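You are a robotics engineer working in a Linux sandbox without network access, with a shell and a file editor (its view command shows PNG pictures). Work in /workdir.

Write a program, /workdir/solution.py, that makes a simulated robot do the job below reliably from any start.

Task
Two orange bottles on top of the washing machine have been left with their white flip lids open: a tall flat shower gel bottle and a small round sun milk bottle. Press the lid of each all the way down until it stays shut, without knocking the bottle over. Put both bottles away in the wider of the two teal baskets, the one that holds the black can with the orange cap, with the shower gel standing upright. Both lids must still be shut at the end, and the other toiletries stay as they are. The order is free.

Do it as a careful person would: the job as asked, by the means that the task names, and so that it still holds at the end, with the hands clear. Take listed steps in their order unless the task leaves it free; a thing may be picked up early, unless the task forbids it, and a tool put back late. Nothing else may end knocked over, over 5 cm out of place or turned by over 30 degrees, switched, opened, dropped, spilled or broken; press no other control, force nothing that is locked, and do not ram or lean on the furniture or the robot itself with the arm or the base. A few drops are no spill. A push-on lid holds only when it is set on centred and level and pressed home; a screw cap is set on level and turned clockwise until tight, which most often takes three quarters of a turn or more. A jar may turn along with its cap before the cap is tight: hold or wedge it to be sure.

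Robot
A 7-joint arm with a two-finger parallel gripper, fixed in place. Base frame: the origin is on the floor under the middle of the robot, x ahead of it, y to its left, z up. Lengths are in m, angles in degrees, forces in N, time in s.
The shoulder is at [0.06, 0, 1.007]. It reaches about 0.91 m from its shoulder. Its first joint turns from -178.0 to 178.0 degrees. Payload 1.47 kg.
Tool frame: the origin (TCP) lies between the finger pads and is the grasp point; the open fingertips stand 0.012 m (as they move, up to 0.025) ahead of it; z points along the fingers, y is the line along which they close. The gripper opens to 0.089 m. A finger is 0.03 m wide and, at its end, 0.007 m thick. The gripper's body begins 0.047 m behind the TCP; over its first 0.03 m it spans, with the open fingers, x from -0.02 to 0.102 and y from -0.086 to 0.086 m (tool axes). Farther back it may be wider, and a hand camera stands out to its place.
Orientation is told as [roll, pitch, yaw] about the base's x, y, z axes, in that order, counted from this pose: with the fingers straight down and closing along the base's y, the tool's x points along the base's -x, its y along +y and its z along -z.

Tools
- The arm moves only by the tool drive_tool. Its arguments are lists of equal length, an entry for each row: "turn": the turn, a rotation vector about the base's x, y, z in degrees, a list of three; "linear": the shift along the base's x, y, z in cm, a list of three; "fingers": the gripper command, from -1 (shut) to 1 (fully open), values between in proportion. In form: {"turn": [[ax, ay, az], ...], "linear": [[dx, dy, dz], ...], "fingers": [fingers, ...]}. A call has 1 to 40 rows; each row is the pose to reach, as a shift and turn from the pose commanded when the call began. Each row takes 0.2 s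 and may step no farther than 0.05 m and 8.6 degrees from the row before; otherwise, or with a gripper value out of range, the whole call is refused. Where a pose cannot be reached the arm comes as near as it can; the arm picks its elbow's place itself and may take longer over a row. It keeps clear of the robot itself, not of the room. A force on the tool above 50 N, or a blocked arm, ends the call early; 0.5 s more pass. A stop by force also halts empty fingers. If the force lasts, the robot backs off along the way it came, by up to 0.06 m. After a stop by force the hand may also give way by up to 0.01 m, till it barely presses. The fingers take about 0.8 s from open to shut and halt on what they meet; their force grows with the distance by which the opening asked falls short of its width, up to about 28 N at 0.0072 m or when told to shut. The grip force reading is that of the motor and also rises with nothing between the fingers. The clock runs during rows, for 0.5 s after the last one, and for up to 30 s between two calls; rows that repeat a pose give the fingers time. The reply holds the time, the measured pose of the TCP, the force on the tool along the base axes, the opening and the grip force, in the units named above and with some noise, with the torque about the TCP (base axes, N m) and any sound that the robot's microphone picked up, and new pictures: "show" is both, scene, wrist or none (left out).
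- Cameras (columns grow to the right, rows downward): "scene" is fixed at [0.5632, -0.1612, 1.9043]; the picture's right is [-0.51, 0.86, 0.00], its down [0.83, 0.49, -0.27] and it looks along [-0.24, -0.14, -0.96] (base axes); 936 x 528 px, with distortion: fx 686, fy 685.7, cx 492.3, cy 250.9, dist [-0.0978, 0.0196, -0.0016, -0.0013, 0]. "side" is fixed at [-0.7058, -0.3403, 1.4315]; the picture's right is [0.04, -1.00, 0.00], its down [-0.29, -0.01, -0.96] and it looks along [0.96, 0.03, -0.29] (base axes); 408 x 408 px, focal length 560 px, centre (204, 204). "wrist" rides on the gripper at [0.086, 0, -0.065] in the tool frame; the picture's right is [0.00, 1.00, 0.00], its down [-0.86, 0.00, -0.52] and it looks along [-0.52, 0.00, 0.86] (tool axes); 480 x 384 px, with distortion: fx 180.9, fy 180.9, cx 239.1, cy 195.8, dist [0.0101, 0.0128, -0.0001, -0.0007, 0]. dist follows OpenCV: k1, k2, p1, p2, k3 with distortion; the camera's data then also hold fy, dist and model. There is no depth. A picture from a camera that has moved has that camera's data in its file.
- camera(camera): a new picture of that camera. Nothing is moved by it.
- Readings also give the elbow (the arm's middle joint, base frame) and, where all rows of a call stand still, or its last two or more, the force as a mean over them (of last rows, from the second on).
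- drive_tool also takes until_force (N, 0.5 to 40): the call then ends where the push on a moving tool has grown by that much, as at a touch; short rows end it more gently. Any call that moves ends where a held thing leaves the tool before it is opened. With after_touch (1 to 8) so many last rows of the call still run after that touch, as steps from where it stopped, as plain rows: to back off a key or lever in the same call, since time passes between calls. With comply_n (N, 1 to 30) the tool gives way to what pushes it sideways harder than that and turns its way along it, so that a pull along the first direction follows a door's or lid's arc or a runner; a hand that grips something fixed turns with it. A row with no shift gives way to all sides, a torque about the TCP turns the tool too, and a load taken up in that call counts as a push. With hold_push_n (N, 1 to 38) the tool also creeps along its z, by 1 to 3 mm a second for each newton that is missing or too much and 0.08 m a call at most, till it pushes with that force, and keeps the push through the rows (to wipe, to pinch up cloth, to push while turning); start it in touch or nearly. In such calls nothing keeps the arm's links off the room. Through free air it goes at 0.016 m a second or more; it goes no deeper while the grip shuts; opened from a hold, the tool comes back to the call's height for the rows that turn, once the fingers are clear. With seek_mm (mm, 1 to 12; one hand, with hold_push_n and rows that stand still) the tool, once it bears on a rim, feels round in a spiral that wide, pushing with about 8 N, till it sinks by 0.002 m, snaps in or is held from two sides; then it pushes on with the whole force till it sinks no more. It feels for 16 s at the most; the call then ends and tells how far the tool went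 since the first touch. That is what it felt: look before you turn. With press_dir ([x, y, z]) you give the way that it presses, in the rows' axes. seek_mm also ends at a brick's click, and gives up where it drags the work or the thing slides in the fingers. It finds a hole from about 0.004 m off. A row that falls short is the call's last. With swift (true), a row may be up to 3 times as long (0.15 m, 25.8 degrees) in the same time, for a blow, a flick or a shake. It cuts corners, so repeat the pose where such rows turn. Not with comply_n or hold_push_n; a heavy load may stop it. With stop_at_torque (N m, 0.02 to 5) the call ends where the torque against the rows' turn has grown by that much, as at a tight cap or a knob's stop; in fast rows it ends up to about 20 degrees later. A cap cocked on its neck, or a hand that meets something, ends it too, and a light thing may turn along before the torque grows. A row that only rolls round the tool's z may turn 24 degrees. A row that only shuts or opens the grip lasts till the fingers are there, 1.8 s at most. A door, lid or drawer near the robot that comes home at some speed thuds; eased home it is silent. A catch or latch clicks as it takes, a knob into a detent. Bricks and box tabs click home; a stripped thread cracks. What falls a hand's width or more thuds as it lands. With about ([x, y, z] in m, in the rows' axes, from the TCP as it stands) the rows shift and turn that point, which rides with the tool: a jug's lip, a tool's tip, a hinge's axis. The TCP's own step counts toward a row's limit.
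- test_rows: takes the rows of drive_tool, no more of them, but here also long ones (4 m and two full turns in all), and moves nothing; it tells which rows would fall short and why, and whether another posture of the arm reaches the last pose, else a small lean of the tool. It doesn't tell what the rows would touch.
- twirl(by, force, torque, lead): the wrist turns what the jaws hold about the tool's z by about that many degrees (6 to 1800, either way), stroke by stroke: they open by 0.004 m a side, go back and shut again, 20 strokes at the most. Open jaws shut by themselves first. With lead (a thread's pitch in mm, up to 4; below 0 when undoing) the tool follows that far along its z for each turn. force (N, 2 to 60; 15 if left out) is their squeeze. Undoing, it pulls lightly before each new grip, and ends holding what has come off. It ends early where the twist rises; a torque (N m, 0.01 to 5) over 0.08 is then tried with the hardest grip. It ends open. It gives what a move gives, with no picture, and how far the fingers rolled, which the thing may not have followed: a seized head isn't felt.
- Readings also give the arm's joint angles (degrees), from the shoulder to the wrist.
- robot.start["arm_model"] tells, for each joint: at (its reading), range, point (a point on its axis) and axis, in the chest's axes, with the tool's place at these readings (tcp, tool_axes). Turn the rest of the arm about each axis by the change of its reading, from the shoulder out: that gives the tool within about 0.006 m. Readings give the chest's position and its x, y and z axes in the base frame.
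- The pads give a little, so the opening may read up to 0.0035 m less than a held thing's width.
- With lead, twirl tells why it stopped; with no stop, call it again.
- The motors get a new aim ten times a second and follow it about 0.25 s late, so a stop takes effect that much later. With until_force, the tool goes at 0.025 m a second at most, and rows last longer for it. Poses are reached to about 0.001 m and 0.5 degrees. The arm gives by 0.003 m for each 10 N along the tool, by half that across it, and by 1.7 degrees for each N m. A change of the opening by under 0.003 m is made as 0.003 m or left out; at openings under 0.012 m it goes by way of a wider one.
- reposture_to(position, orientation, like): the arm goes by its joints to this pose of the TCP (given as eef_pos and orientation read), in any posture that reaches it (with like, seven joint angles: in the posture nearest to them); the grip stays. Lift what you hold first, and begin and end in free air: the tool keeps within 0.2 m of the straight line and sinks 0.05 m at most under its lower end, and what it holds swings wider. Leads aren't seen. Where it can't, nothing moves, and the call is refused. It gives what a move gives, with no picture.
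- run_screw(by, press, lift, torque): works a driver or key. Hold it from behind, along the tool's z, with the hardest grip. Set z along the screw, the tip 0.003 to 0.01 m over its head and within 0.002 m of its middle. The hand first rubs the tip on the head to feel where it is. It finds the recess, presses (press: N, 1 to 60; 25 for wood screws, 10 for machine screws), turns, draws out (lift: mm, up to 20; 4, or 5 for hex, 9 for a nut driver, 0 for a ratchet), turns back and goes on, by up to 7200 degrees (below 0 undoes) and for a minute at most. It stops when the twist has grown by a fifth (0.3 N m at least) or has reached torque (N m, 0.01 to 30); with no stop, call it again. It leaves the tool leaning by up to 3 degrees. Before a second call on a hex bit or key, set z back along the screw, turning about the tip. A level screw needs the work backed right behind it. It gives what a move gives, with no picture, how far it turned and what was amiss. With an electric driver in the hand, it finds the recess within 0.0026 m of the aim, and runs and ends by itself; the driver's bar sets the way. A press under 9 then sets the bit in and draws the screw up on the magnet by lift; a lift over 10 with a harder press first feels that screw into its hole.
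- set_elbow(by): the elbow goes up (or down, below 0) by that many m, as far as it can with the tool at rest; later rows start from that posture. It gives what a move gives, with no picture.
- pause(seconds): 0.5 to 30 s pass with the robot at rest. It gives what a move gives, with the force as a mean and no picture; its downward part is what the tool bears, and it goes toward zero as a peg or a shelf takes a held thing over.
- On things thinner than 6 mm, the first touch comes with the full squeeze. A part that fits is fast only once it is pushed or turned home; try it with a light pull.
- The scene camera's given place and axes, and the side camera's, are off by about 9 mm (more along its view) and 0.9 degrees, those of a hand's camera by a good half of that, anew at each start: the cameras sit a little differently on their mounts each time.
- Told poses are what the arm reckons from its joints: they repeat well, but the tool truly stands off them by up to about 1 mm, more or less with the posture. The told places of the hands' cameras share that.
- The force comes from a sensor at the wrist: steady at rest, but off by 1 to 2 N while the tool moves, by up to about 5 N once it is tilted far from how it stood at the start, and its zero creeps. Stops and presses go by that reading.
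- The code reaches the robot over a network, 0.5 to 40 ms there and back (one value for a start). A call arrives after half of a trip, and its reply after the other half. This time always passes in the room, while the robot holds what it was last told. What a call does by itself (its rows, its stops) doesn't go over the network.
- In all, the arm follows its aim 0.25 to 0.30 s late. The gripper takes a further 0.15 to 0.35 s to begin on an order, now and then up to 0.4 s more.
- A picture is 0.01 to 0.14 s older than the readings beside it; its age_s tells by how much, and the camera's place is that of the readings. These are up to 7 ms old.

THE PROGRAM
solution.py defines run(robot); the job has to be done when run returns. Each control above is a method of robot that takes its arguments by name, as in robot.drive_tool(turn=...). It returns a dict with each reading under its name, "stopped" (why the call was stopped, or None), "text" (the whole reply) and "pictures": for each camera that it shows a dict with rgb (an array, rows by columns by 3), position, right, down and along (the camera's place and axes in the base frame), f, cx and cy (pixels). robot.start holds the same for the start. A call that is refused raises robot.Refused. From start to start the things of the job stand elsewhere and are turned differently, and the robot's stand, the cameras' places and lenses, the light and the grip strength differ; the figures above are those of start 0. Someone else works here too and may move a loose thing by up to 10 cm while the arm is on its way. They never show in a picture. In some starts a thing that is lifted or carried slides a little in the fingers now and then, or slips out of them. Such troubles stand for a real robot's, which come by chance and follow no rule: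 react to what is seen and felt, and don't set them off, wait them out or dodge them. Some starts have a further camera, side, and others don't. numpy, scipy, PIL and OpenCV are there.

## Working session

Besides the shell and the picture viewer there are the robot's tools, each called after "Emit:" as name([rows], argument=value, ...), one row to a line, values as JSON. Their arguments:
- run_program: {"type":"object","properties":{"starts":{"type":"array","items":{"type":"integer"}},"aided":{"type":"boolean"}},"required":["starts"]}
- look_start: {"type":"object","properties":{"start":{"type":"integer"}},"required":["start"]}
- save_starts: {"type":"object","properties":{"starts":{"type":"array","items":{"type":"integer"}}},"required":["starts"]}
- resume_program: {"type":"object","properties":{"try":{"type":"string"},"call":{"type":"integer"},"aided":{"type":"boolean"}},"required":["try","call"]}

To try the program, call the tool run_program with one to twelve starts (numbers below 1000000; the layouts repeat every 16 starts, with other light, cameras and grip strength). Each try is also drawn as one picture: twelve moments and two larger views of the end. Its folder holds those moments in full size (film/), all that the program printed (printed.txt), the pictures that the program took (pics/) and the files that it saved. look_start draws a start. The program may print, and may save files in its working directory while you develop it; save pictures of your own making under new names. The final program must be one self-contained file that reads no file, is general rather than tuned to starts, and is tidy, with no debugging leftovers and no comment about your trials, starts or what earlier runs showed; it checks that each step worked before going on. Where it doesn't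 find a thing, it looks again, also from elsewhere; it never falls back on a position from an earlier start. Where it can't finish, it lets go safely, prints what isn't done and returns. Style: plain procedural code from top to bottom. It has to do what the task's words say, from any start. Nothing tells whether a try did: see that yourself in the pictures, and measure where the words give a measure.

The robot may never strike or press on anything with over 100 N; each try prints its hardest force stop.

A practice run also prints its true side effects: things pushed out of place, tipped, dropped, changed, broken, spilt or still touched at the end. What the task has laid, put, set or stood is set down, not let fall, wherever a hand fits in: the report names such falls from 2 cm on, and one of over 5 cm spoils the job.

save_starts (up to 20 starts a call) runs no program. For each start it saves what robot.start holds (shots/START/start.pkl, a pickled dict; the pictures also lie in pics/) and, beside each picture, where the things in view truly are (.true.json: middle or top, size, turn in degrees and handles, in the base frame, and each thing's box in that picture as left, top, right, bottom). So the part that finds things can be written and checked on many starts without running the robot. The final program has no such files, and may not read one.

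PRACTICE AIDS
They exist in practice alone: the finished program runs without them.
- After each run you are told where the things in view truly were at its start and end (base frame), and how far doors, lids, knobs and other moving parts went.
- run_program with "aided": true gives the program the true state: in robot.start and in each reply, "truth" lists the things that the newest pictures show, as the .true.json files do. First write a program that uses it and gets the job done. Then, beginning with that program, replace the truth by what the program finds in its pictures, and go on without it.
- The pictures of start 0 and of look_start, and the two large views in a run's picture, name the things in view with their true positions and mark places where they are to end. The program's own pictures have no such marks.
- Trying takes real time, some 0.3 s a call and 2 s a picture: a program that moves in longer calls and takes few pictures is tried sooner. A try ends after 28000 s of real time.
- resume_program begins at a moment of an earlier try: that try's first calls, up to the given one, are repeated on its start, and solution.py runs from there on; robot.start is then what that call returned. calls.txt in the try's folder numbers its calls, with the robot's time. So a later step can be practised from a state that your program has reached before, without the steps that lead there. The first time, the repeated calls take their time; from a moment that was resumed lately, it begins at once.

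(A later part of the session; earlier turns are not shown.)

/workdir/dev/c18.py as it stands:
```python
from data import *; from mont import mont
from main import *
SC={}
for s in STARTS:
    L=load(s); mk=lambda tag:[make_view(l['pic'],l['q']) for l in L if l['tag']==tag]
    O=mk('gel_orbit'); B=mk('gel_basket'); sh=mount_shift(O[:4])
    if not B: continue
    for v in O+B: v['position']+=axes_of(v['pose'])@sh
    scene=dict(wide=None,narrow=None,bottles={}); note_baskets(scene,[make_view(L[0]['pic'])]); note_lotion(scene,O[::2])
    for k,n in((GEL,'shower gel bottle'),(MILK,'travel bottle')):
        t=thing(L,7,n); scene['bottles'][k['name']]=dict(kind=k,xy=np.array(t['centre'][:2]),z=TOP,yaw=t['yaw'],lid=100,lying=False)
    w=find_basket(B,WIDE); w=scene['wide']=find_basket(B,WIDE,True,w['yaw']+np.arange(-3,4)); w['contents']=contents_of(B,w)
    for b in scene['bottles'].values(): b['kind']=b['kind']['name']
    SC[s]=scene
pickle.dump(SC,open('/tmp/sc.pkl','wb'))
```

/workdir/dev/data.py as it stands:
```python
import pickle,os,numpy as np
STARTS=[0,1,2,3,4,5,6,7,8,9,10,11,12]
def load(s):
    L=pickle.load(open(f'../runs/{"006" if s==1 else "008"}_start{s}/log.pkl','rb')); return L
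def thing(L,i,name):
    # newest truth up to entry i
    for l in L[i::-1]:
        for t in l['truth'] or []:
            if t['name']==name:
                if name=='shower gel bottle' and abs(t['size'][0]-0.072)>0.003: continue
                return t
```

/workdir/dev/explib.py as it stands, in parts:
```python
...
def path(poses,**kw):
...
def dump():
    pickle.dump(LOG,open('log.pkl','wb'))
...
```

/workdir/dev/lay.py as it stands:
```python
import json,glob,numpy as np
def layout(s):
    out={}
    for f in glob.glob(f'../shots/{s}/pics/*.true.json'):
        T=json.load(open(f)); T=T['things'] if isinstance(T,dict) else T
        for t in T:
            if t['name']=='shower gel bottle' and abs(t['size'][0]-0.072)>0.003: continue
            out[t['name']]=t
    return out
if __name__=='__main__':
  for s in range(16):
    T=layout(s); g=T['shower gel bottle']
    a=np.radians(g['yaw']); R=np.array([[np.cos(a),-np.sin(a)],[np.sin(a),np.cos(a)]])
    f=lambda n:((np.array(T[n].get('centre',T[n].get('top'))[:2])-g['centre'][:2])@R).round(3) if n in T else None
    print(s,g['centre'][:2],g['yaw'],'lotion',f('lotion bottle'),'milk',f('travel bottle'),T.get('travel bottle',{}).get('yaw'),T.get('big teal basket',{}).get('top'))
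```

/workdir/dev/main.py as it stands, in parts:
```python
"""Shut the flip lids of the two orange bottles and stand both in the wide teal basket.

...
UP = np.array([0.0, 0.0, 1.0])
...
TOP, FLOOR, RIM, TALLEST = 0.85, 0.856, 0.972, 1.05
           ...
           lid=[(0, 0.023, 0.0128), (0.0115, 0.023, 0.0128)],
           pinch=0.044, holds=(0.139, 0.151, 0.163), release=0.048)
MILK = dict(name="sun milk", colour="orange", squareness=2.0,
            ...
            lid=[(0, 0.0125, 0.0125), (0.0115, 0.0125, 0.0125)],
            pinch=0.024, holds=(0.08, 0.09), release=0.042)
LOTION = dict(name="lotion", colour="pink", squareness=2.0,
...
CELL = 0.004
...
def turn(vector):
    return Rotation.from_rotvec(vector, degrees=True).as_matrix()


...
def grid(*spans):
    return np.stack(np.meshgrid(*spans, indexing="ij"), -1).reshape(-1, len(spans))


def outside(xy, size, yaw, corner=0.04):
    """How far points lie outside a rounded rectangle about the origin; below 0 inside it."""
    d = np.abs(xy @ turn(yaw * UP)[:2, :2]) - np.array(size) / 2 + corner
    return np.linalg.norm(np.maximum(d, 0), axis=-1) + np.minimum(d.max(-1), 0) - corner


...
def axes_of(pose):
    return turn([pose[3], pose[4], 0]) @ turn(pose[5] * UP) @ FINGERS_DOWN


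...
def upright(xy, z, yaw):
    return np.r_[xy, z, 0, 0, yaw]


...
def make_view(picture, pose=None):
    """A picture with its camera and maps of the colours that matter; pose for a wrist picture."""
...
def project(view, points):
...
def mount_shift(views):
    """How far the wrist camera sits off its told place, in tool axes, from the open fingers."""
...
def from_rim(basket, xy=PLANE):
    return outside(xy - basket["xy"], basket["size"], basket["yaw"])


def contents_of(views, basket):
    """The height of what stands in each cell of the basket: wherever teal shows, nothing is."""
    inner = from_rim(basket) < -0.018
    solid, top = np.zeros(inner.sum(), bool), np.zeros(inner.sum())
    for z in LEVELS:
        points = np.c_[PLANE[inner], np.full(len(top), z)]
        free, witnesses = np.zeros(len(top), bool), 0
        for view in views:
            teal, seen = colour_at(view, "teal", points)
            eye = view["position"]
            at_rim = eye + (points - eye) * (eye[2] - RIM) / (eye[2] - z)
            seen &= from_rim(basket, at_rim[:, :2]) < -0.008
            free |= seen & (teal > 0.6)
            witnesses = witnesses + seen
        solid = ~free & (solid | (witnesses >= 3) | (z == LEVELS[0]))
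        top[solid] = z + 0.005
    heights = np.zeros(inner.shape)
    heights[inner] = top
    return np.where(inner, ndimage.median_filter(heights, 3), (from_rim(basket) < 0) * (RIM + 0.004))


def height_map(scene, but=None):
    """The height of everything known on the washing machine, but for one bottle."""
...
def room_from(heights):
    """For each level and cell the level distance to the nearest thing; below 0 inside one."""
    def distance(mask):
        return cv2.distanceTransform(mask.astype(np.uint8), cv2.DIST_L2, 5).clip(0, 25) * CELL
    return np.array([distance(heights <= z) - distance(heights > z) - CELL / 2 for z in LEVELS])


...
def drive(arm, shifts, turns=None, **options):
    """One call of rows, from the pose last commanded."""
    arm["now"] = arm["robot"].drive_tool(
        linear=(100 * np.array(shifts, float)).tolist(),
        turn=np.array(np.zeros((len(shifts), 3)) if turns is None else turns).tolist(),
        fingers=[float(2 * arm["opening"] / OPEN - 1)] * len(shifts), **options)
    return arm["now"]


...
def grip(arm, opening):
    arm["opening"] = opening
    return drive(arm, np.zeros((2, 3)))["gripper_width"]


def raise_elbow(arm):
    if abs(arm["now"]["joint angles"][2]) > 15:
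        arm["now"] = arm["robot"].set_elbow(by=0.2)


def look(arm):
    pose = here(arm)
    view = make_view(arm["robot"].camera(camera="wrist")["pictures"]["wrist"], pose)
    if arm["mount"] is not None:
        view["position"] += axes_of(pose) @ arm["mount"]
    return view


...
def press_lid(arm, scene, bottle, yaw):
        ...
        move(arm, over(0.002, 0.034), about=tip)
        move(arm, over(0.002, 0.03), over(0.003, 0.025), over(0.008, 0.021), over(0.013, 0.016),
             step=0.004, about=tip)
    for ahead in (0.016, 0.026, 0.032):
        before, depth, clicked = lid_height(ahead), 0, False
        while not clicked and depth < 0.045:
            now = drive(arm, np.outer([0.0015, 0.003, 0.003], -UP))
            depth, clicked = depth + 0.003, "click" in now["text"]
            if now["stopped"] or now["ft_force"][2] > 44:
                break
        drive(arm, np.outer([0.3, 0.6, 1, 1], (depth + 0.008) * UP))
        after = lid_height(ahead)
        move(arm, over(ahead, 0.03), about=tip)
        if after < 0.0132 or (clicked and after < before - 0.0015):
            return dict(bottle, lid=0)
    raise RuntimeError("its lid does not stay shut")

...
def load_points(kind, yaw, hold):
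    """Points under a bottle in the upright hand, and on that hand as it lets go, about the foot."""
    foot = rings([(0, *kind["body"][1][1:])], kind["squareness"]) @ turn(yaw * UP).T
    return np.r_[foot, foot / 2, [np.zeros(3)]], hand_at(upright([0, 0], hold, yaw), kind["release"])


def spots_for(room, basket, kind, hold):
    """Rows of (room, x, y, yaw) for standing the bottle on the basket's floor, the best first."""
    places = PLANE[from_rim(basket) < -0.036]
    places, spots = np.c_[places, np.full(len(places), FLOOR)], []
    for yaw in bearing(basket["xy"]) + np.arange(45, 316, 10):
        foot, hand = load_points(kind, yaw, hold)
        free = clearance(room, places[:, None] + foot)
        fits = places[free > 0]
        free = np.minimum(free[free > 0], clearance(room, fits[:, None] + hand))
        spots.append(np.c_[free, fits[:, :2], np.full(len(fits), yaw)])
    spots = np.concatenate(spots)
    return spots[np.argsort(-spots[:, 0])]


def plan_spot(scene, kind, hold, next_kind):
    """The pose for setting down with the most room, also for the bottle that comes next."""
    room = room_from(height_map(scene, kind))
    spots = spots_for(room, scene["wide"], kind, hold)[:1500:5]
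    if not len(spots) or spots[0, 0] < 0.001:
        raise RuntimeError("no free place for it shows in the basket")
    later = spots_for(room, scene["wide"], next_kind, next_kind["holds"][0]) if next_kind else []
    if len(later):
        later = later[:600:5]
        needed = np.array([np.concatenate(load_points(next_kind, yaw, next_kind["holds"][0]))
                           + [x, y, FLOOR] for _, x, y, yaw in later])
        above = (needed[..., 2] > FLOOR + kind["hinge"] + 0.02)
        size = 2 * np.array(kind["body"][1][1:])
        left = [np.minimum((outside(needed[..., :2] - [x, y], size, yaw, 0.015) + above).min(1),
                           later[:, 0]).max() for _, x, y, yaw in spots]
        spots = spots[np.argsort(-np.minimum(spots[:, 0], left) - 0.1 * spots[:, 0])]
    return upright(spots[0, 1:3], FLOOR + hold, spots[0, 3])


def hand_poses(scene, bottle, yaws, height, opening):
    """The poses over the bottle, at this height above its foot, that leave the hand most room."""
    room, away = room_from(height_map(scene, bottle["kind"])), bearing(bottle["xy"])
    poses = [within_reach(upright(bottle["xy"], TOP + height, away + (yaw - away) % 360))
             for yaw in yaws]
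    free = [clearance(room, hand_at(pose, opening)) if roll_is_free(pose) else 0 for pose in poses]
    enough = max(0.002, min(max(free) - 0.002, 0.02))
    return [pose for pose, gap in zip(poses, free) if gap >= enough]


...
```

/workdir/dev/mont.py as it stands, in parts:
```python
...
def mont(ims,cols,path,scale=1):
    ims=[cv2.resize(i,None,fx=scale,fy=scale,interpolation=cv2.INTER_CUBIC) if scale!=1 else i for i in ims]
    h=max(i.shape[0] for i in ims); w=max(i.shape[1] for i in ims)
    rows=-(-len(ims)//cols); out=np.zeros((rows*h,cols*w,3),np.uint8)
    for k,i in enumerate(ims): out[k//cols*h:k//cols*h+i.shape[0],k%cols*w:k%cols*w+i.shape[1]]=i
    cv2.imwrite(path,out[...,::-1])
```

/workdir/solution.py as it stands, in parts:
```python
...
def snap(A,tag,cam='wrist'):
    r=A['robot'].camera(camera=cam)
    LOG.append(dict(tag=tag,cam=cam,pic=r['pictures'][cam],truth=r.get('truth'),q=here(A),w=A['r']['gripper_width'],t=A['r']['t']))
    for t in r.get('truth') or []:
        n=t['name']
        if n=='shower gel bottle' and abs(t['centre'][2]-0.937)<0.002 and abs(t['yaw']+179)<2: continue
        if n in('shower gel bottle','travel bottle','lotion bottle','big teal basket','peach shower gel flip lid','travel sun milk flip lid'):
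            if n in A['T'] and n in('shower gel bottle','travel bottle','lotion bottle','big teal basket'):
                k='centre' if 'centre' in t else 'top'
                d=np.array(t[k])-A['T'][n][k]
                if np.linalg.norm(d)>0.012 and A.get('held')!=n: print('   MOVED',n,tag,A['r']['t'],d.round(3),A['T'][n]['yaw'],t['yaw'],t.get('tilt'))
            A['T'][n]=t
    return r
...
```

View /tmp/a.png

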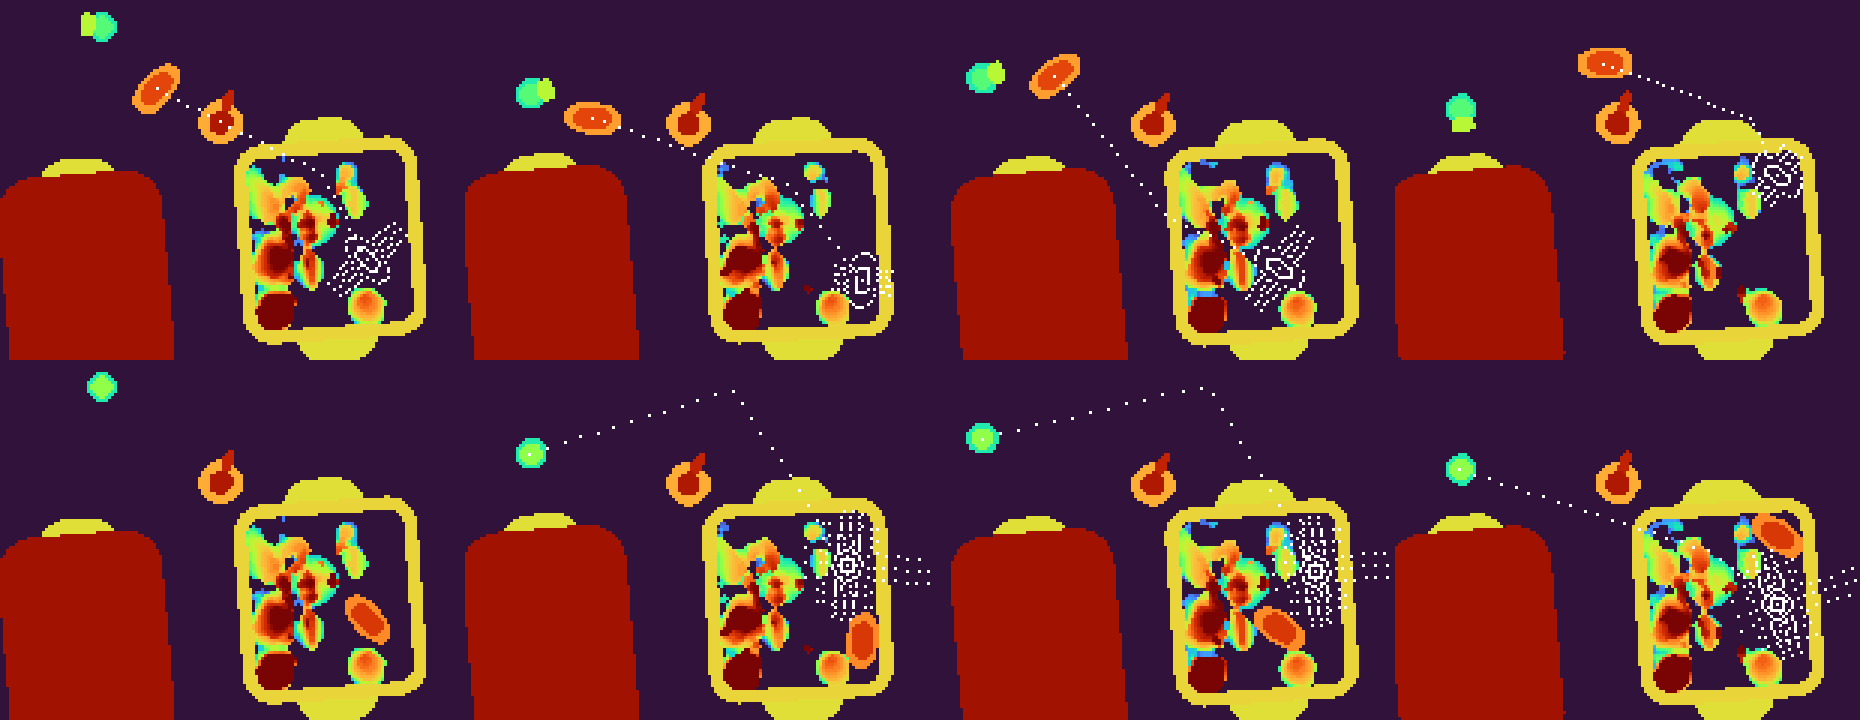

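```bash
cd /workdir/dev; python - <<'EOF'
from lay import *
T=layout(0); print(T['big teal basket']); print(T['shower gel bottle'],T['travel bottle'])
from data import *; from main import *; from mont import mont
ims=[]
for s in (3,10):
    L=load(s); mk=lambda tag:[make_view(l['pic'],l['q']) for l in L if l['tag']==tag]
    O=mk('gel_orbit'); B=mk('gel_basket'); sh=mount_shift(O[:4])
    for v in B: v['position']+=axes_of(v['pose'])@sh
    t=thing(L,15,'big teal basket'); c=np.array(t['top'][:2])
    for v in (B[0],B[2],B[3]):
        im=cv2.resize(((v['rgb']/255)**0.5*255).astype(np.uint8),None,fx=1.4,fy=1.4,interpolation=cv2.INTER_CUBIC)
        P=grid(np.arange(-.15,.15,.001),np.arange(-.15,.15,.001)); d=outside(P,WIDE,t['yaw'])
        for off,z,col in((0,RIM,(255,0,0)),(-0.018,FLOOR,(0,255,0))):
            Q=P[np.abs(d-off)<0.0003][::6]+c
            for p in project(v,np.c_[Q,np.full(len(Q),z)])*1.4+0.2: cv2.circle(im,tuple(int(round(x)) for x in p),0,col)
        ims.append(im[:420,20:650])
mont(ims,3,'/tmp/a.png')
EOF
```

```text
{'name': 'big teal basket', 'top': [0.601, -0.225, 0.856], 'size': [0.226, 0.206], 'yaw': -176.0}
{'name': 'shower gel bottle', 'centre': [0.401, -0.457, 0.931], 'size': [0.072, 0.037, 0.162], 'yaw': 139.0, 'tilt': 0, 'foot_top_z': [0.85, 1.012], 'box': [348, 206, 405, 262]} {'name': 'travel bottle', 'centre': [0.318, -0.53, 0.891], 'size': [0.038, 0.038, 0.082], 'yaw': 171.0, 'tilt': 0, 'foot_top_z': [0.85, 0.932], 'box': [357, 157, 385, 194]}
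```

View /tmp/a.png

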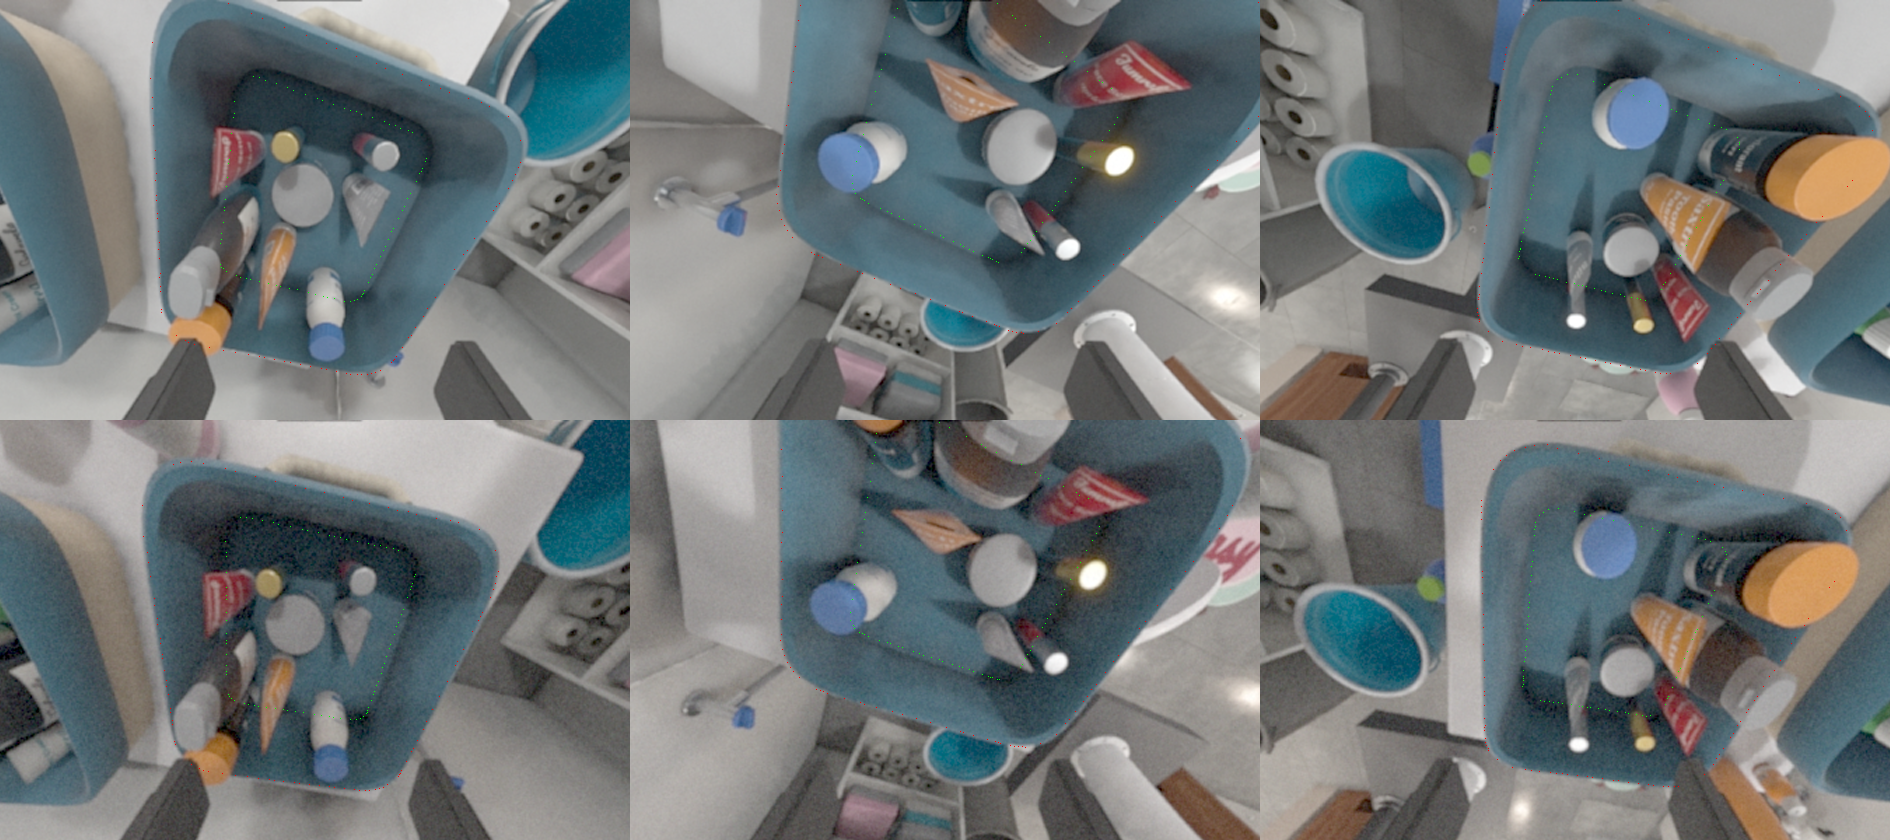

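```bash
cd /workdir/dev; python - <<'EOF'
s=open('main.py').read()
s=s.replace("holds=(0.08, 0.09), release=0.042)","holds=(0.09,), release=0.037)")
s=s.replace("holds=(0.139, 0.151, 0.163), release=0.048)","holds=(0.139, 0.151, 0.163), release=0.046)")
s=s.replace('''    return np.where(inner, ndimage.median_filter(heights, 3), (from_rim(basket) < 0) * (RIM + 0.004))
''','''    wall = np.interp(from_rim(basket), [-0.018, -0.009], [FLOOR + 0.01, RIM], left=0)
    return np.maximum(ndimage.median_filter(heights, 3), wall)
''')
old=s[s.index("def plan_spot("):s.index("def hand_poses(")]
new='''def gap_to(kind, spot, points):
    """The level room between a bottle on a spot of the basket's floor and sets of points."""
    levels, widths, depths = np.array(kind["body"][1:] + [(kind["hinge"], *kind["cap"])]).T
    x, y, z = np.moveaxis((points - [spot[1], spot[2], FLOOR]) @ turn(spot[3] * UP), -1, 0)
    width, depth = np.interp(z - 0.006, levels, widths), np.interp(z - 0.006, levels, depths)
    gap = np.hypot((np.abs(x) - width + depth).clip(0), y) - depth
    return np.where(z < kind["hinge"] + 0.02, gap, 1).min(-1)


def plan_spot(scene, kind, hold, next_kind):
    """The pose for setting down with the most room, also for the bottle that comes next."""
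    room = room_from(height_map(scene, kind))
    spots = spots_for(room, scene["wide"], kind, hold)
    if not len(spots):
        raise RuntimeError("no free place for it shows in the basket")
    later = spots_for(room, scene["wide"], next_kind, next_kind["holds"][0]) if next_kind else []
    if len(later):
        later, spots = later[::len(later) // 150 + 1], spots[::len(spots) // 600 + 1]
        needed = np.array([np.concatenate(load_points(next_kind, yaw, next_kind["holds"][0]))
                           + [x, y, FLOOR] for _, x, y, yaw in later])
        left = [np.minimum(gap_to(kind, spot, needed) - CELL, later[:, 0]).max() for spot in spots]
        spots = spots[np.argsort(-np.minimum(spots[:, 0], left) - 0.1 * (spots[:, 0] + left))]
    return upright(spots[0, 1:3], FLOOR + hold, spots[0, 3])


'''
s=s.replace(old,new)
s=s.replace('''    spots = np.concatenate(spots)
    return spots[np.argsort(-spots[:, 0])]
''','''    spots = np.concatenate(spots)
    spots = spots[spots[:, 0] > 0.001]
    return spots[np.argsort(-spots[:, 0])]
''')
open('main.py','w').write(s)
EOF
python c18.py && python c19.py 0 2 3 4 5 6 7 8 9 10 11 12
```

```text
0 shower gel 0.139 [0.028 0.032] 242 [0.0092, 0.0068] 1.9 [58, 218, 218, 218, 218, 218, 218, 218, 237, 237, 237, 237, 237]
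0 sun milk 0.09 [-0.057  0.078] 272 [0.006, 0.0068] 0.8 [22, 22, 22, 22, 22, 22, 22, 22, 22, 78, 144, 152, 152]
2 shower gel 0.139 [0.033 0.061] 292 [0.006, 0.0036] 2.1 [22, 22, 51, 85, 85, 85, 144, 144, 182, 212, 216, 216, 237]
2 sun milk 0.09 [-0.058  0.076] 72 [0.0068, 0.0036] 0.8 [22, 22, 22, 22, 22, 22, 22, 22, 22, 144, 144, 156, 156]
3 shower gel 0.163 [0.037 0.064] 255 [0.006, 0.006] 2.3 [72, 164, 217, 217, 217, 217, 217, 217, 227, 227, 227, 227, 172]
3 sun milk 0.09 [-0.063  0.073] 75 [0.006, 0.006] 0.8 [22, 22, 22, 22, 22, 71, 101, 135, 144, 144, 156, 156, 156]
4 shower gel 0.139 [0.026 0.043] 227 [0.0124, 0.0124] 2.4 [95, 95, 95, 95, 144, 144, 144, 182, 207, 232, 232, 232, 232]
4 sun milk 0.09 [-0.06   0.077] 277 [0.006, 0.0068] 1.1 [22, 22, 22, 22, 22, 22, 22, 22, 78, 144, 161, 167, 167]
5 shower gel 0.139 [0.025 0.055] 261 [0.014, 0.0036] 2.5 [22, 22, 22, 22, 51, 85, 144, 144, 187, 237, 237, 237, 237]
5 sun milk 0.09 [-0.062  0.076] 291 [0.0068, 0.006] 1.0 [62, 62, 62, 62, 93, 94, 94, 145, 145, 145, 161, 187, 176]
6 shower gel 0.163 [0.02  0.052] 275 [0.0148, 0.0148] 2.9 [164, 217, 217, 217, 217, 217, 217, 217, 232, 232, 232, 232, 232]
6 sun milk 0.09 [-0.066  0.075] 295 [0.0068, 0.006] 1.1 [22, 22, 61, 61, 71, 94, 145, 145, 145, 145, 161, 176, 176]
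7 shower gel 0.139 [0.03  0.053] 225 [0.0124, 0.0068] 2.4 [22, 26, 43, 51, 211, 218, 218, 218, 218, 237, 237, 237, 237]
7 sun milk 0.09 [-0.06  0.08] 275 [0.006, 0.006] 1.0 [22, 22, 22, 22, 86, 86, 86, 86, 86, 144, 144, 156, 156]
8 shower gel 0.139 [0.026 0.039] 225 [0.01, 0.0156] 2.5 [22, 164, 222, 222, 222, 222, 222, 237, 237, 237, 237, 237, 232]
8 sun milk 0.09 [-0.06  0.08] 265 [0.006, 0.006] 1.1 [22, 22, 22, 22, 22, 22, 22, 22, 26, 144, 144, 156, 156]Traceback (most recent call last):
  File "/workdir/dev/c19.py", line 5, in <module>
    scene=SC[s]; w=scene['wide']
          ~~^^^
KeyError: 9
```

```bash
cd /workdir/dev; cat > harness.py <<'EOF'


# ======== development harness
import pickle as _pk, time as _tm, traceback as _tb, builtins as _bi
_LOG = []; _S = dict(f=None, t=0, truth={}, depth=0)
def _say(*a):
    _bi.print(f"{_S['t']:6.1f}", ' ' * _S['depth'], *a, file=_S['f'], flush=True)
def print(*a):
    _say('PRINT', *a); _bi.print(*a)
_NAMES = {'shower gel': 'shower gel bottle', 'sun milk': 'travel bottle', 'lotion': 'lotion bottle'}
def _short(v):
    if isinstance(v, dict) and 'kind' in v:
        t = _S['truth'].get(_NAMES[v['kind']['name']]); e = ''
        if t: e = f" ERR {((v['xy'] - t['centre'][:2]) * 1000).round(1)} yaw {round((v['yaw'] - t['yaw'] + 180) % 360 - 180)} tilt {t['tilt']}"
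        return f"<{v['kind']['name']} {v['xy'].round(4)} yaw {v['yaw']:.0f} lid {v['lid']} lying {v['lying']} like {v.get('likeness', 0):.2f}{e}>"
    if isinstance(v, dict) and 'size' in v: return f"<basket {v['xy'].round(4)} yaw {v['yaw']} score {v['score']:.2f}>"
    if isinstance(v, dict): return '<view>' if 'rgb' in v else '<dict>'
    if isinstance(v, np.ndarray): return str(v.round(3)) if v.size < 9 else f'<array {v.shape}>'
    if isinstance(v, (list, tuple)): return '(' + ' '.join(_short(x) for x in v[:4]) + (f' ..{len(v)})' if len(v) > 4 else ')')
    return f'{v:.4f}' if isinstance(v, float) else str(v)
def _wrap(name, enter):
    f = globals()[name]
    def g(*a, **k):
        if enter: _say('>', name); _S['depth'] += 1
        t0 = _tm.process_time()
        try: r = f(*a, **k)
        except Exception as e:
            _say('!', name, repr(e)[:200]); raise
        finally:
            if enter: _S['depth'] -= 1
        _say('<', name, _short(r), f'cpu {_tm.process_time() - t0:.1f}'); return r
    globals()[name] = g
for _n in 'find_bottle survey_basket shut_lid swing_lid press_lid put_away let_go set_down stand_up look_closely check_basket carry'.split():
    if _n in globals(): _wrap(_n, True)
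for _n in 'best_bottle find_basket mount_shift plan_swing plan_spot plan_grasps grip with_lid'.split():
    if _n in globals(): _wrap(_n, False)
_make_view = make_view
def make_view(picture, pose=None):
    _LOG.append(dict(pic=picture, q=pose, t=_S['t'], truth=dict(_S['truth']), by=[f.name for f in _tb.extract_stack()[-8:-1]]))
    return _make_view(picture, pose)
_plan_carry = plan_carry
def plan_carry(*a):
    way = _plan_carry(*a); _say('way', [tuple((q[:3] * 1000).round().astype(int).tolist()) for q in way[::3]]); return way
class _Robot:
    def __init__(s, r): s.r = r; s.start = r.start; s.Refused = r.Refused; s.note(r.start)
    def note(s, r):
        _S['t'] = r.get('t', _S['t'])
        for t in r.get('truth') or []:
            n = t['name']
            if n == 'shower gel bottle' and abs(t['size'][0] - 0.072) > 0.003: continue
            if n == 'shower gel bottle' and abs(t['centre'][2] - 0.937) < 0.002 and abs(t['yaw'] + 179) < 2: continue
            o = _S['truth'].get(n); k = 'centre' if 'centre' in t else 'top'
            if o and k in o and (n in _NAMES.values() or 'basket' in n) and np.linalg.norm(np.subtract(o[k], t[k])) > 0.003: _say('TRUTH moved', n, o[k], '->', t[k], t.get('yaw'), t.get('tilt'))
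            if o and 'flip lid' in n and abs(o['now'] - t['now']) > 1: _say('TRUTH lid', n, t['now'])
            _S['truth'][n] = t
    def __getattr__(s, name):
        def call(**k):
            r = getattr(s.r, name)(**k); s.note(r)
            snd = [l for l in r['text'].split('\n') if 'heard' in l]
            if name != 'camera' and (snd or r['stopped'] or name != 'drive_tool' or np.linalg.norm(r['ft_force']) > 6):
                _say('  call', name, (r['stopped'] or '')[:60], snd, r.get('eef_pos'), r.get('ft_force'), r.get('gripper_width'), r.get('joint angles') if name != 'drive_tool' else '')
            return r
        return call
_run = run
def run(robot):
    _S['f'] = open('out.txt', 'w')
    try: _run(_Robot(robot))
    except Exception: _say(_tb.format_exc()); raise
    finally: _say('END'); _pk.dump(_LOG, open('log.pkl', 'wb'))
EOF
cat main.py harness.py > ../solution.py; python -c "
import sys; sys.path.insert(0,'..'); import solution"
```

```text
(no output)
```

Emit:
run_program(starts=[2], aided=true)

```text
start 2: the program ran to its end; ended at 216 s after 138 calls; force stops 0; side effects: none; picture: runs/009_start2/film.png
truly, at the start (base frame, m): peach shower gel flip lid middle [0.34, -0.407, 1.024], turned to 100.0 degrees (shut 0.0, open 150.0); travel sun milk flip lid middle [0.333, -0.515, 0.944], turned to 100.0 degrees (shut 0.0, open 150.0); shower gel bottle middle [0.36, -0.405, 0.931], turned 97.0 degrees; big teal basket top [0.586, -0.125, 0.856], turned -176.0 degrees; travel bottle middle [0.32, -0.5, 0.891], turned -139.0 degrees; rose body lotion pump middle [0.423, -0.27, 1.037], slid to -0.0 (shut 0.0, open 0.012); mascara cap middle [0.496, -0.104, 0.949], turned -177.0 degrees; mascara cap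 middle [0.515, -0.171, 0.949], turned -175.0 degrees; cedar shower gel flip lid middle [0.614, -0.201, 1.025], turned to -0.0 degrees (shut 0.0, open 150.0); lotion bottle middle [0.429, -0.272, 0.929], turned -110.0 degrees; mascara tube middle [0.496, -0.104, 0.896], turned -177.0 degrees; clay mask tube middle [0.538, -0.092, 0.918], turned 180.0 degrees; mascara tube middle [0.515, -0.171, 0.896], turned -175.0 degrees; face scrub tube middle [0.541, -0.212, 0.918], turned -176.0 degrees; hair wax jar lid middle [0.56, -0.146, 0.899], turned 117.0 degrees; toner bottle cap middle [0.674, -0.077, 0.975], turned 121.0 degrees
truly, at the end (base frame, m): peach shower gel flip lid middle [0.609, -0.078, 1.025], turned to -0.0 degrees (shut 0.0, open 150.0); travel sun milk flip lid middle [0.522, -0.049, 0.945], turned to 0.1 degrees (shut 0.0, open 150.0); shower gel bottle middle [0.608, -0.078, 0.937], turned 42.0 degrees; big teal basket top [0.586, -0.125, 0.856], turned -176.0 degrees; travel bottle middle [0.523, -0.049, 0.897], turned -129.0 degrees; rose body lotion pump middle [0.423, -0.27, 1.037], slid to -0.0 (shut 0.0, open 0.012); mascara cap middle [0.515, -0.171, 0.949], turned -175.0 degrees; cedar shower gel flip lid middle [0.614, -0.201, 1.025], turned to -0.0 degrees (shut 0.0, open 150.0); mascara cap middle [0.496, -0.104, 0.949], turned -177.0 degrees; lotion bottle middle [0.429, -0.272, 0.929], turned -110.0 degrees; face scrub tube middle [0.541, -0.212, 0.918], turned -176.0 degrees; mascara tube middle [0.515, -0.171, 0.896], turned -175.0 degrees; mascara tube middle [0.496, -0.104, 0.896], turned -177.0 degrees; clay mask tube middle [0.538, -0.092, 0.918], turned 180.0 degrees; hair wax jar lid middle [0.56, -0.146, 0.899], turned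 117.0 degrees; shower gel bottle middle [0.614, -0.202, 0.937], turned -179.0 degrees
truly, parts that move: peach shower gel flip lid turns from 0 (shut) to 150 (open) degrees: 100 at the start, -0 to 100 on the way, -0 at the end; travel sun milk flip lid turns from 0 (shut) to 150 (open) degrees: 100 at the start, -0 to 100.1 on the way, 0.1 at the end; rose body lotion pump slides from 0 (shut) to 12 (open) mm: -0 at the start, -0 to -0 on the way, -0 at the end; cedar shower gel flip lid turns from 0 (shut) to 150 (open) degrees: -0 at the start, -0 to -0 on the way, -0 at the end; cedar shower gel flip lid turns from 0 (shut) to 150 (open) degrees: -0 at the start, -0 to -0 on the way, -0 at the end; cedar shower gel flip lid turns from 0 (shut) to 150 (open) degrees: -0 at the start, -0 to -0 on the way, -0 at the end; washer power button slides from 0 (shut) to 3 (open) mm: -0 at the start, -0 to -0 on the way, -0 at the end; extra rinse button slides from 0 (shut) to 3 (open) mm: -0 at the start, -0 to -0 on the way, -0 at the end
```

```bash
cd /workdir; cut -c1-230 runs/009_start2/out.txt
```

```text
   1.7    call set_elbow  [] [0.3763, -0.1098, 1.256] [0.6, 0.3, -0.3] 0.0889 [-60.3, -19.1, 28.2, 83.7, 9.7, 113.0, 150.4]
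   1.7  < find_basket <basket [ 0.5862 -0.143 ] yaw 5 score 0.77> cpu 0.7
   1.7  < find_basket <basket [ 0.6558 -0.4519] yaw 5 score 0.46> cpu 0.7
   1.7  > find_bottle
   1.7   < best_bottle <shower gel [ 0.3576 -0.424 ] yaw 86 lid 0 lying False like 0.81 ERR [ -2.4 -19. ] yaw -11 tilt 0> cpu 0.2
  14.3     call set_elbow  [] [0.3578, -0.424, 1.0945] [0.1, 0.0, -0.3] 0.0889 [-75.3, 9.1, 22.8, 85.7, -3.3, 85.9, -37.4]
  18.8     call set_elbow  [] [0.3572, -0.4243, 1.0946] [0.3, -0.2, 0.0] 0.0889 [-77.5, 8.9, 25.1, 86.1, -3.6, 85.6, -117.4]
  18.8   < mount_shift [-0.007 -0.002  0.014] cpu 0.3
  18.8   < best_bottle <shower gel [ 0.3599 -0.405 ] yaw 95 lid 0 lying False like 0.87 ERR [-0.1  0. ] yaw -2 tilt 0> cpu 1.3
  18.8   < with_lid <shower gel [ 0.3599 -0.405 ] yaw 95 lid 100 lying False like 0.87 ERR [-0.1  0. ] yaw -2 tilt 0> cpu 0.0
  18.8   < best_bottle <lotion [ 0.4304 -0.2685] yaw 0 lid 0 lying False like 0.79 ERR [1.4 3.5] yaw 110 tilt 0> cpu 1.2
  18.8   < with_lid <lotion [ 0.4304 -0.2685] yaw 342 lid 0 lying False like 0.79 ERR [1.4 3.5] yaw 92 tilt 0> cpu 0.1
  18.8   < best_bottle <sun milk [ 0.3206 -0.4987] yaw 0 lid 0 lying False like 0.69 ERR [0.6 1.3] yaw 139 tilt 0> cpu 0.6
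  18.8  < find_bottle <shower gel [ 0.3603 -0.4047] yaw 97 lid 100 lying False like 0.87 ERR [0.3 0.3] yaw 0 tilt 0> cpu 4.1
  18.8  > shut_lid
  18.8   > swing_lid
  18.8    < plan_swing (-25 180) cpu 0.2
  18.8    > look_closely
  31.1    < look_closely ((<view>) <shower gel [ 0.3599 -0.4049] yaw 97 lid 100 lying False like 0.87 ERR [-0.1  0.1] yaw 0 tilt 0>) cpu 0.2
  36.2    < grip 0.0443 cpu 0.0
  40.2    TRUTH lid peach shower gel flip lid 49.8
  41.9    < grip 0.0637 cpu 0.0
  42.9   < swing_lid (<shower gel [ 0.3603 -0.4047] yaw 97 lid 50 lying False like 0.87 ERR [1.3 0.3] yaw 1 tilt 0> 6.5860) cpu 0.4
  42.9   > look_closely
  44.7   < look_closely ((<view>) <shower gel [ 0.3593 -0.4046] yaw 94 lid 50 lying False like 0.87 ERR [0.3 0.4] yaw -2 tilt 0>) cpu 0.1
  44.7   > press_lid
  46.7    < grip 0.0000 cpu 0.0
  49.8    TRUTH lid peach shower gel flip lid 11.3
  51.9    TRUTH lid peach shower gel flip lid 8.5
  51.9      call drive_tool stopped in row 1: the force on the tool changed by as much a [] [0.3632, -0.4038, 1.0522] [0.2, 0.0, 0.6] 0.0 
  54.2      call drive_tool  [] [0.364, -0.4044, 1.0512] [0.2, 1.8, 8.3] 0.0 
  55.4      call drive_tool  [] [0.3641, -0.4044, 1.0509] [0.4, 1.8, 10.9] 0.0 
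  56.5    TRUTH lid peach shower gel flip lid 0.9
  56.5      call drive_tool  [] [0.3645, -0.4038, 1.049] [1.1, 2.3, 12.9] 0.0 
  57.7      call drive_tool  [] [0.3649, -0.4042, 1.049] [-0.1, 3.3, 16.3] 0.0 
  58.8      call drive_tool  ['heard: click'] [0.3649, -0.4044, 1.049] [-0.4, 3.8, 20.3] 0.0 
  62.4      call drive_tool stopped in row 2: the force on the tool changed by as much a [] [0.3635, -0.4048, 1.0491] [0.3, 0.2, 0.6] 0.0 
  63.3   < press_lid <shower gel [ 0.3598 -0.4047] yaw 97 lid 0 lying False like 0.87 ERR [0.8 0.3] yaw 1 tilt 0> cpu 0.1
  63.3  < shut_lid <shower gel [ 0.3598 -0.4047] yaw 97 lid 0 lying False like 0.87 ERR [0.8 0.3] yaw 1 tilt 0> cpu 0.6
  63.3  > put_away
  63.3   > survey_basket
  74.1      call set_elbow  [] [0.5898, -0.1928, 1.1392] [0.3, -0.2, -0.1] 0.0889 [-31.5, 23.3, 17.7, 58.6, -6.9, 99.0, -1.0]
  76.7      call set_elbow  [] [0.5762, -0.0341, 1.1402] [0.5, 0.1, 0.0] 0.0889 [-22.2, 11.2, 21.9, 75.4, -4.1, 94.2, 14.3]
  79.1      call set_elbow  [] [0.4965, -0.041, 1.14] [0.4, 0.1, 0.1] 0.0889 [-25.8, -6.5, 18.7, 95.2, 2.1, 90.9, 8.1]
  80.5    < find_basket <basket [ 0.5869 -0.123 ] yaw 5 score 0.77> cpu 0.7
  80.5    < find_basket <basket [ 0.587 -0.123] yaw 4 score 0.78> cpu 0.2
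  80.5   < survey_basket (<view> <view> <view> <view> ..6) cpu 1.5
  80.5   < best_bottle <lotion [ 0.4279 -0.2715] yaw 0 lid 0 lying False like 0.83 ERR [-1.1  0.5] yaw 110 tilt 0> cpu 1.6
  80.5   < with_lid <lotion [ 0.4279 -0.2715] yaw 252 lid 0 lying False like 0.83 ERR [-1.1  0.5] yaw 2 tilt 0> cpu 0.1
  80.5   < plan_grasps (0.1390 ([ 0.36  -0.405  0.989  0.     0.    96.586] [  0.36   -0.405   0.989   0.      0.    276.586])) cpu 0.1
  80.5   < plan_spot [ 6.08000e-01 -7.60000e-02  9.95000e-01  0.00000e+00  0.00000e+00
  2.21867e+02] cpu 1.4
  80.5   way [(360, -405, 1011), (348, -343, 1011), (336, -280, 1085), (326, -219, 1085), (382, -191, 1133), (439, -162, 1141), (495, -133, 1226), (552, -105, 1226), (608, -76, 1166)]
  80.5   > look_closely
  89.9   < look_closely ((<view>) <shower gel [ 0.3597 -0.4047] yaw 96 lid 0 lying False like 0.87 ERR [0.7 0.3] yaw 0 tilt 0>) cpu 0.2
  93.3   < grip 0.0335 cpu 0.0
 100.5   TRUTH moved shower gel bottle [0.359, -0.405, 0.931] -> [0.608, -0.077, 1.108] 42.0 1
 100.5   > set_down
 102.4    TRUTH moved shower gel bottle [0.608, -0.077, 1.108] -> [0.608, -0.077, 0.966] 42.0 0
 104.5    TRUTH moved shower gel bottle [0.608, -0.077, 0.966] -> [0.608, -0.077, 0.937] 42.0 0
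 104.5      call drive_tool stopped in row 2: the force on the tool changed by as much a [] [0.6085, -0.0762, 0.9945] [0.1, 0.0, -2.0] 0.0335 
 104.5   < set_down None cpu 0.0
 105.9   < grip 0.0461 cpu 0.0
 107.4  < put_away None cpu 5.2
 107.4  > find_bottle
 111.8     call set_elbow  [] [0.3207, -0.4979, 1.0953] [0.2, -0.1, -0.2] 0.0889 [-49.7, 19.2, -16.9, 72.0, 5.6, 89.7, -123.5]
 116.3     call set_elbow  [] [0.3207, -0.4994, 1.095] [0.6, 0.4, -0.4] 0.0889 [-42.9, 20.5, -26.4, 71.4, 8.9, 90.1, -45.3]
 120.7     call set_elbow  [] [0.3206, -0.4989, 1.0951] [0.4, -0.3, -0.4] 0.0889 [-35.8, 22.3, -36.7, 71.1, 13.1, 91.0, 32.4]
 125.4     call set_elbow  [] [0.3207, -0.4982, 1.095] [0.3, 0.1, -0.3] 0.0889 [-37.9, 21.2, -33.2, 71.7, 11.4, 90.3, 112.9]
 125.4   < best_bottle <sun milk [ 0.3206 -0.4996] yaw 0 lid 0 lying False like 0.74 ERR [0.6 0.4] yaw 139 tilt 0> cpu 0.7
 125.4   < with_lid <sun milk [ 0.3206 -0.4996] yaw 224 lid 100 lying False like 0.74 ERR [0.6 0.4] yaw 3 tilt 0> cpu 0.5
 125.4   < best_bottle <lotion [ 0.4312 -0.2685] yaw 0 lid 0 lying False like 0.59 ERR [2.2 3.5] yaw 110 tilt 0> cpu 1.3
 125.4   < with_lid <lotion [ 0.4312 -0.2685] yaw 270 lid 0 lying False like 0.59 ERR [2.2 3.5] yaw 20 tilt 0> cpu 0.1
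 125.4  < find_bottle <sun milk [ 0.3203 -0.4997] yaw 224 lid 100 lying False like 0.74 ERR [0.3 0.3] yaw 3 tilt 0> cpu 2.8
 125.4  > shut_lid
 125.4   > swing_lid
 125.4    < plan_swing (-10 180) cpu 0.2
 125.4    > look_closely
 133.9    < look_closely ((<view>) <sun milk [ 0.3201 -0.5005] yaw 224 lid 100 lying False like 0.74 ERR [ 0.1 -0.5] yaw 3 tilt 0>) cpu 0.1
 135.3    TRUTH moved storage basket [0.586, -0.125, 0.912] -> [0.661, -0.425, 0.92] -174.0 0
 138.8    < grip 0.0238 cpu 0.0
 142.7    TRUTH lid travel sun milk flip lid 51.1
 144.8    < grip 0.0443 cpu 0.0
 145.9   < swing_lid (<sun milk [ 0.3203 -0.4997] yaw 224 lid 50 lying False like 0.74 ERR [-0.7  1.3] yaw 1 tilt 0> 134.0000) cpu 0.4
 145.9   > look_closely
 148.3   < look_closely ((<view>) <sun milk [ 0.3225 -0.5007] yaw 224 lid 50 lying False like 0.74 ERR [1.5 0.3] yaw 1 tilt 0>) cpu 0.1
 148.3   > press_lid
 149.9    < grip 0.0000 cpu 0.0
 153.0    TRUTH lid travel sun milk flip lid 8.6
 155.1      call drive_tool stopped in row 1: the force on the tool changed by as much a [] [0.3188, -0.4977, 0.9716] [0.3, 0.6, 0.2] 0.0 
 157.4      call drive_tool  [] [0.3185, -0.4982, 0.9711] [0.2, 2.0, 8.1] 0.0 
 158.6      call drive_tool  [] [0.3189, -0.4985, 0.9709] [-0.6, 2.3, 10.6] 0.0 
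 159.7    TRUTH lid travel sun milk flip lid -0.0
 159.7      call drive_tool  ['heard: click'] [0.3185, -0.4983, 0.9692] [-1.5, 2.6, 13.2] 0.0 
 163.3      call drive_tool stopped in row 2: the force on the tool changed by as much a [] [0.3185, -0.4981, 0.9691] [0.0, 0.1, 0.2] 0.0 
 164.2   < press_lid <sun milk [ 0.3214 -0.5002] yaw 224 lid 0 lying False like 0.74 ERR [-0.6  0.8] yaw 1 tilt 0> cpu 0.1
 164.2  < shut_lid <sun milk [ 0.3214 -0.5002] yaw 224 lid 0 lying False like 0.74 ERR [-0.6  0.8] yaw 1 tilt 0> cpu 0.5
 164.2  > put_away
 164.2   > survey_basket
 172.9    TRUTH moved storage basket [0.661, -0.425, 0.92] -> [0.586, -0.125, 0.912] -176.0 0
 173.8      call set_elbow  [] [0.5771, -0.0181, 1.1399] [0.4, -0.3, 0.0] 0.0889 [-14.9, 10.6, 15.2, 75.8, -2.8, 93.7, 13.0]
 176.5    < find_basket <basket [ 0.5871 -0.1228] yaw 5 score 0.75> cpu 0.8
 176.5    < find_basket <basket [ 0.5871 -0.1227] yaw 4 score 0.75> cpu 0.2
 176.5   < survey_basket (<view> <view> <view> <view> ..6) cpu 1.5
 176.5   < best_bottle <lotion [ 0.4277 -0.2713] yaw 0 lid 0 lying False like 0.81 ERR [-1.3  0.7] yaw 110 tilt 0> cpu 1.7
 176.5   < with_lid <lotion [ 0.4277 -0.2713] yaw 342 lid 0 lying False like 0.81 ERR [-1.3  0.7] yaw 92 tilt 0> cpu 0.1
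 176.5   < plan_grasps (0.0900 ([  0.321  -0.5     0.94    0.      0.    224.   ] [  0.321  -0.5     0.94    0.      0.    239.   ] [  0.321  -0.5     0.94    0.      0.    254.   ] [  0.321  -0.5     0.94    0.      0.    269.   
 176.5   < plan_spot [ 5.24000e-01 -4.80000e-02  9.46000e-01  0.00000e+00  0.00000e+00
  2.81898e+02] cpu 0.3
 176.5   way [(321, -500, 962), (313, -421, 962), (305, -341, 962), (298, -262, 962), (290, -183, 962), (293, -111, 962), (370, -90, 1084), (447, -69, 1092), (524, -48, 1097)]
 176.5   > look_closely
 185.0   < look_closely ((<view>) <sun milk [ 0.3217 -0.4995] yaw 224 lid 0 lying False like 0.74 ERR [-0.3  1.5] yaw 1 tilt 0>) cpu 0.1
 187.9   < grip 0.0274 cpu 0.0
 194.3   TRUTH moved travel bottle [0.322, -0.501, 0.891] -> [0.524, -0.049, 1.048] -128.0 2
 194.3   > set_down
 196.1    TRUTH moved travel bottle [0.524, -0.049, 1.048] -> [0.523, -0.049, 0.925] -128.0 2
 198.2    TRUTH moved travel bottle [0.523, -0.049, 0.925] -> [0.525, -0.049, 0.898] -129.0 2
 198.2      call drive_tool stopped in row 2: the force on the tool changed by as much a [] [0.525, -0.0483, 0.9462] [0.5, 0.1, -0.1] 0.0266 
 198.2   < set_down None cpu 0.0
 199.5   < grip 0.0371 cpu 0.0
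 201.1  < put_away None cpu 4.2
 201.1  > survey_basket
 209.0     call set_elbow  [] [0.498, -0.0237, 1.1391] [0.4, 0.1, 0.1] 0.0886 [-20.3, -6.3, 15.7, 95.3, 1.8, 90.8, 8.4]
 211.3     call set_elbow  [] [0.5772, -0.0178, 1.1403] [0.2, 0.0, -0.5] 0.0886 [-17.1, 11.0, 17.9, 75.4, -3.2, 94.2, 13.3]
 216.0   < find_basket <basket [ 0.5869 -0.1227] yaw 5 score 0.75> cpu 0.8
 216.0   < find_basket <basket [ 0.5869 -0.1226] yaw 4 score 0.75> cpu 0.2
 216.0  < survey_basket (<view> <view> <view> <view> ..6) cpu 1.5
 216.0  END
```

```bash
cd /workdir/dev; python - <<'EOF'
s=open('main.py').read()
old=s[s.index("def raise_elbow(arm):"):s.index("def look(arm):")]
s=s.replace(old,"").replace("        raise_elbow(arm)\n","").replace("    raise_elbow(arm)\n","")
open('main.py','w').write(s)
s=open('harness.py').read()
s=s.replace("        _S['t'] = r.get('t', _S['t'])\n","        _S['t'] = r.get('t', _S['t'])\n        if 'joint angles' in r: _S['j'] = np.maximum(_S.get('j', 0), np.abs(r['joint angles']))\n")
s=s.replace("_say('END');","_say('END', 'joints', _S['j']);")
s=s.replace("or 'basket' in n)","or 'teal basket' in n)")
s=s.replace("return str(v.round(3)) if v.size < 9","return str(v.round(3).tolist()) if v.size < 9")
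open('harness.py','w').write(s)
EOF
cat main.py harness.py > ../solution.py
```

```text
(no output)
```

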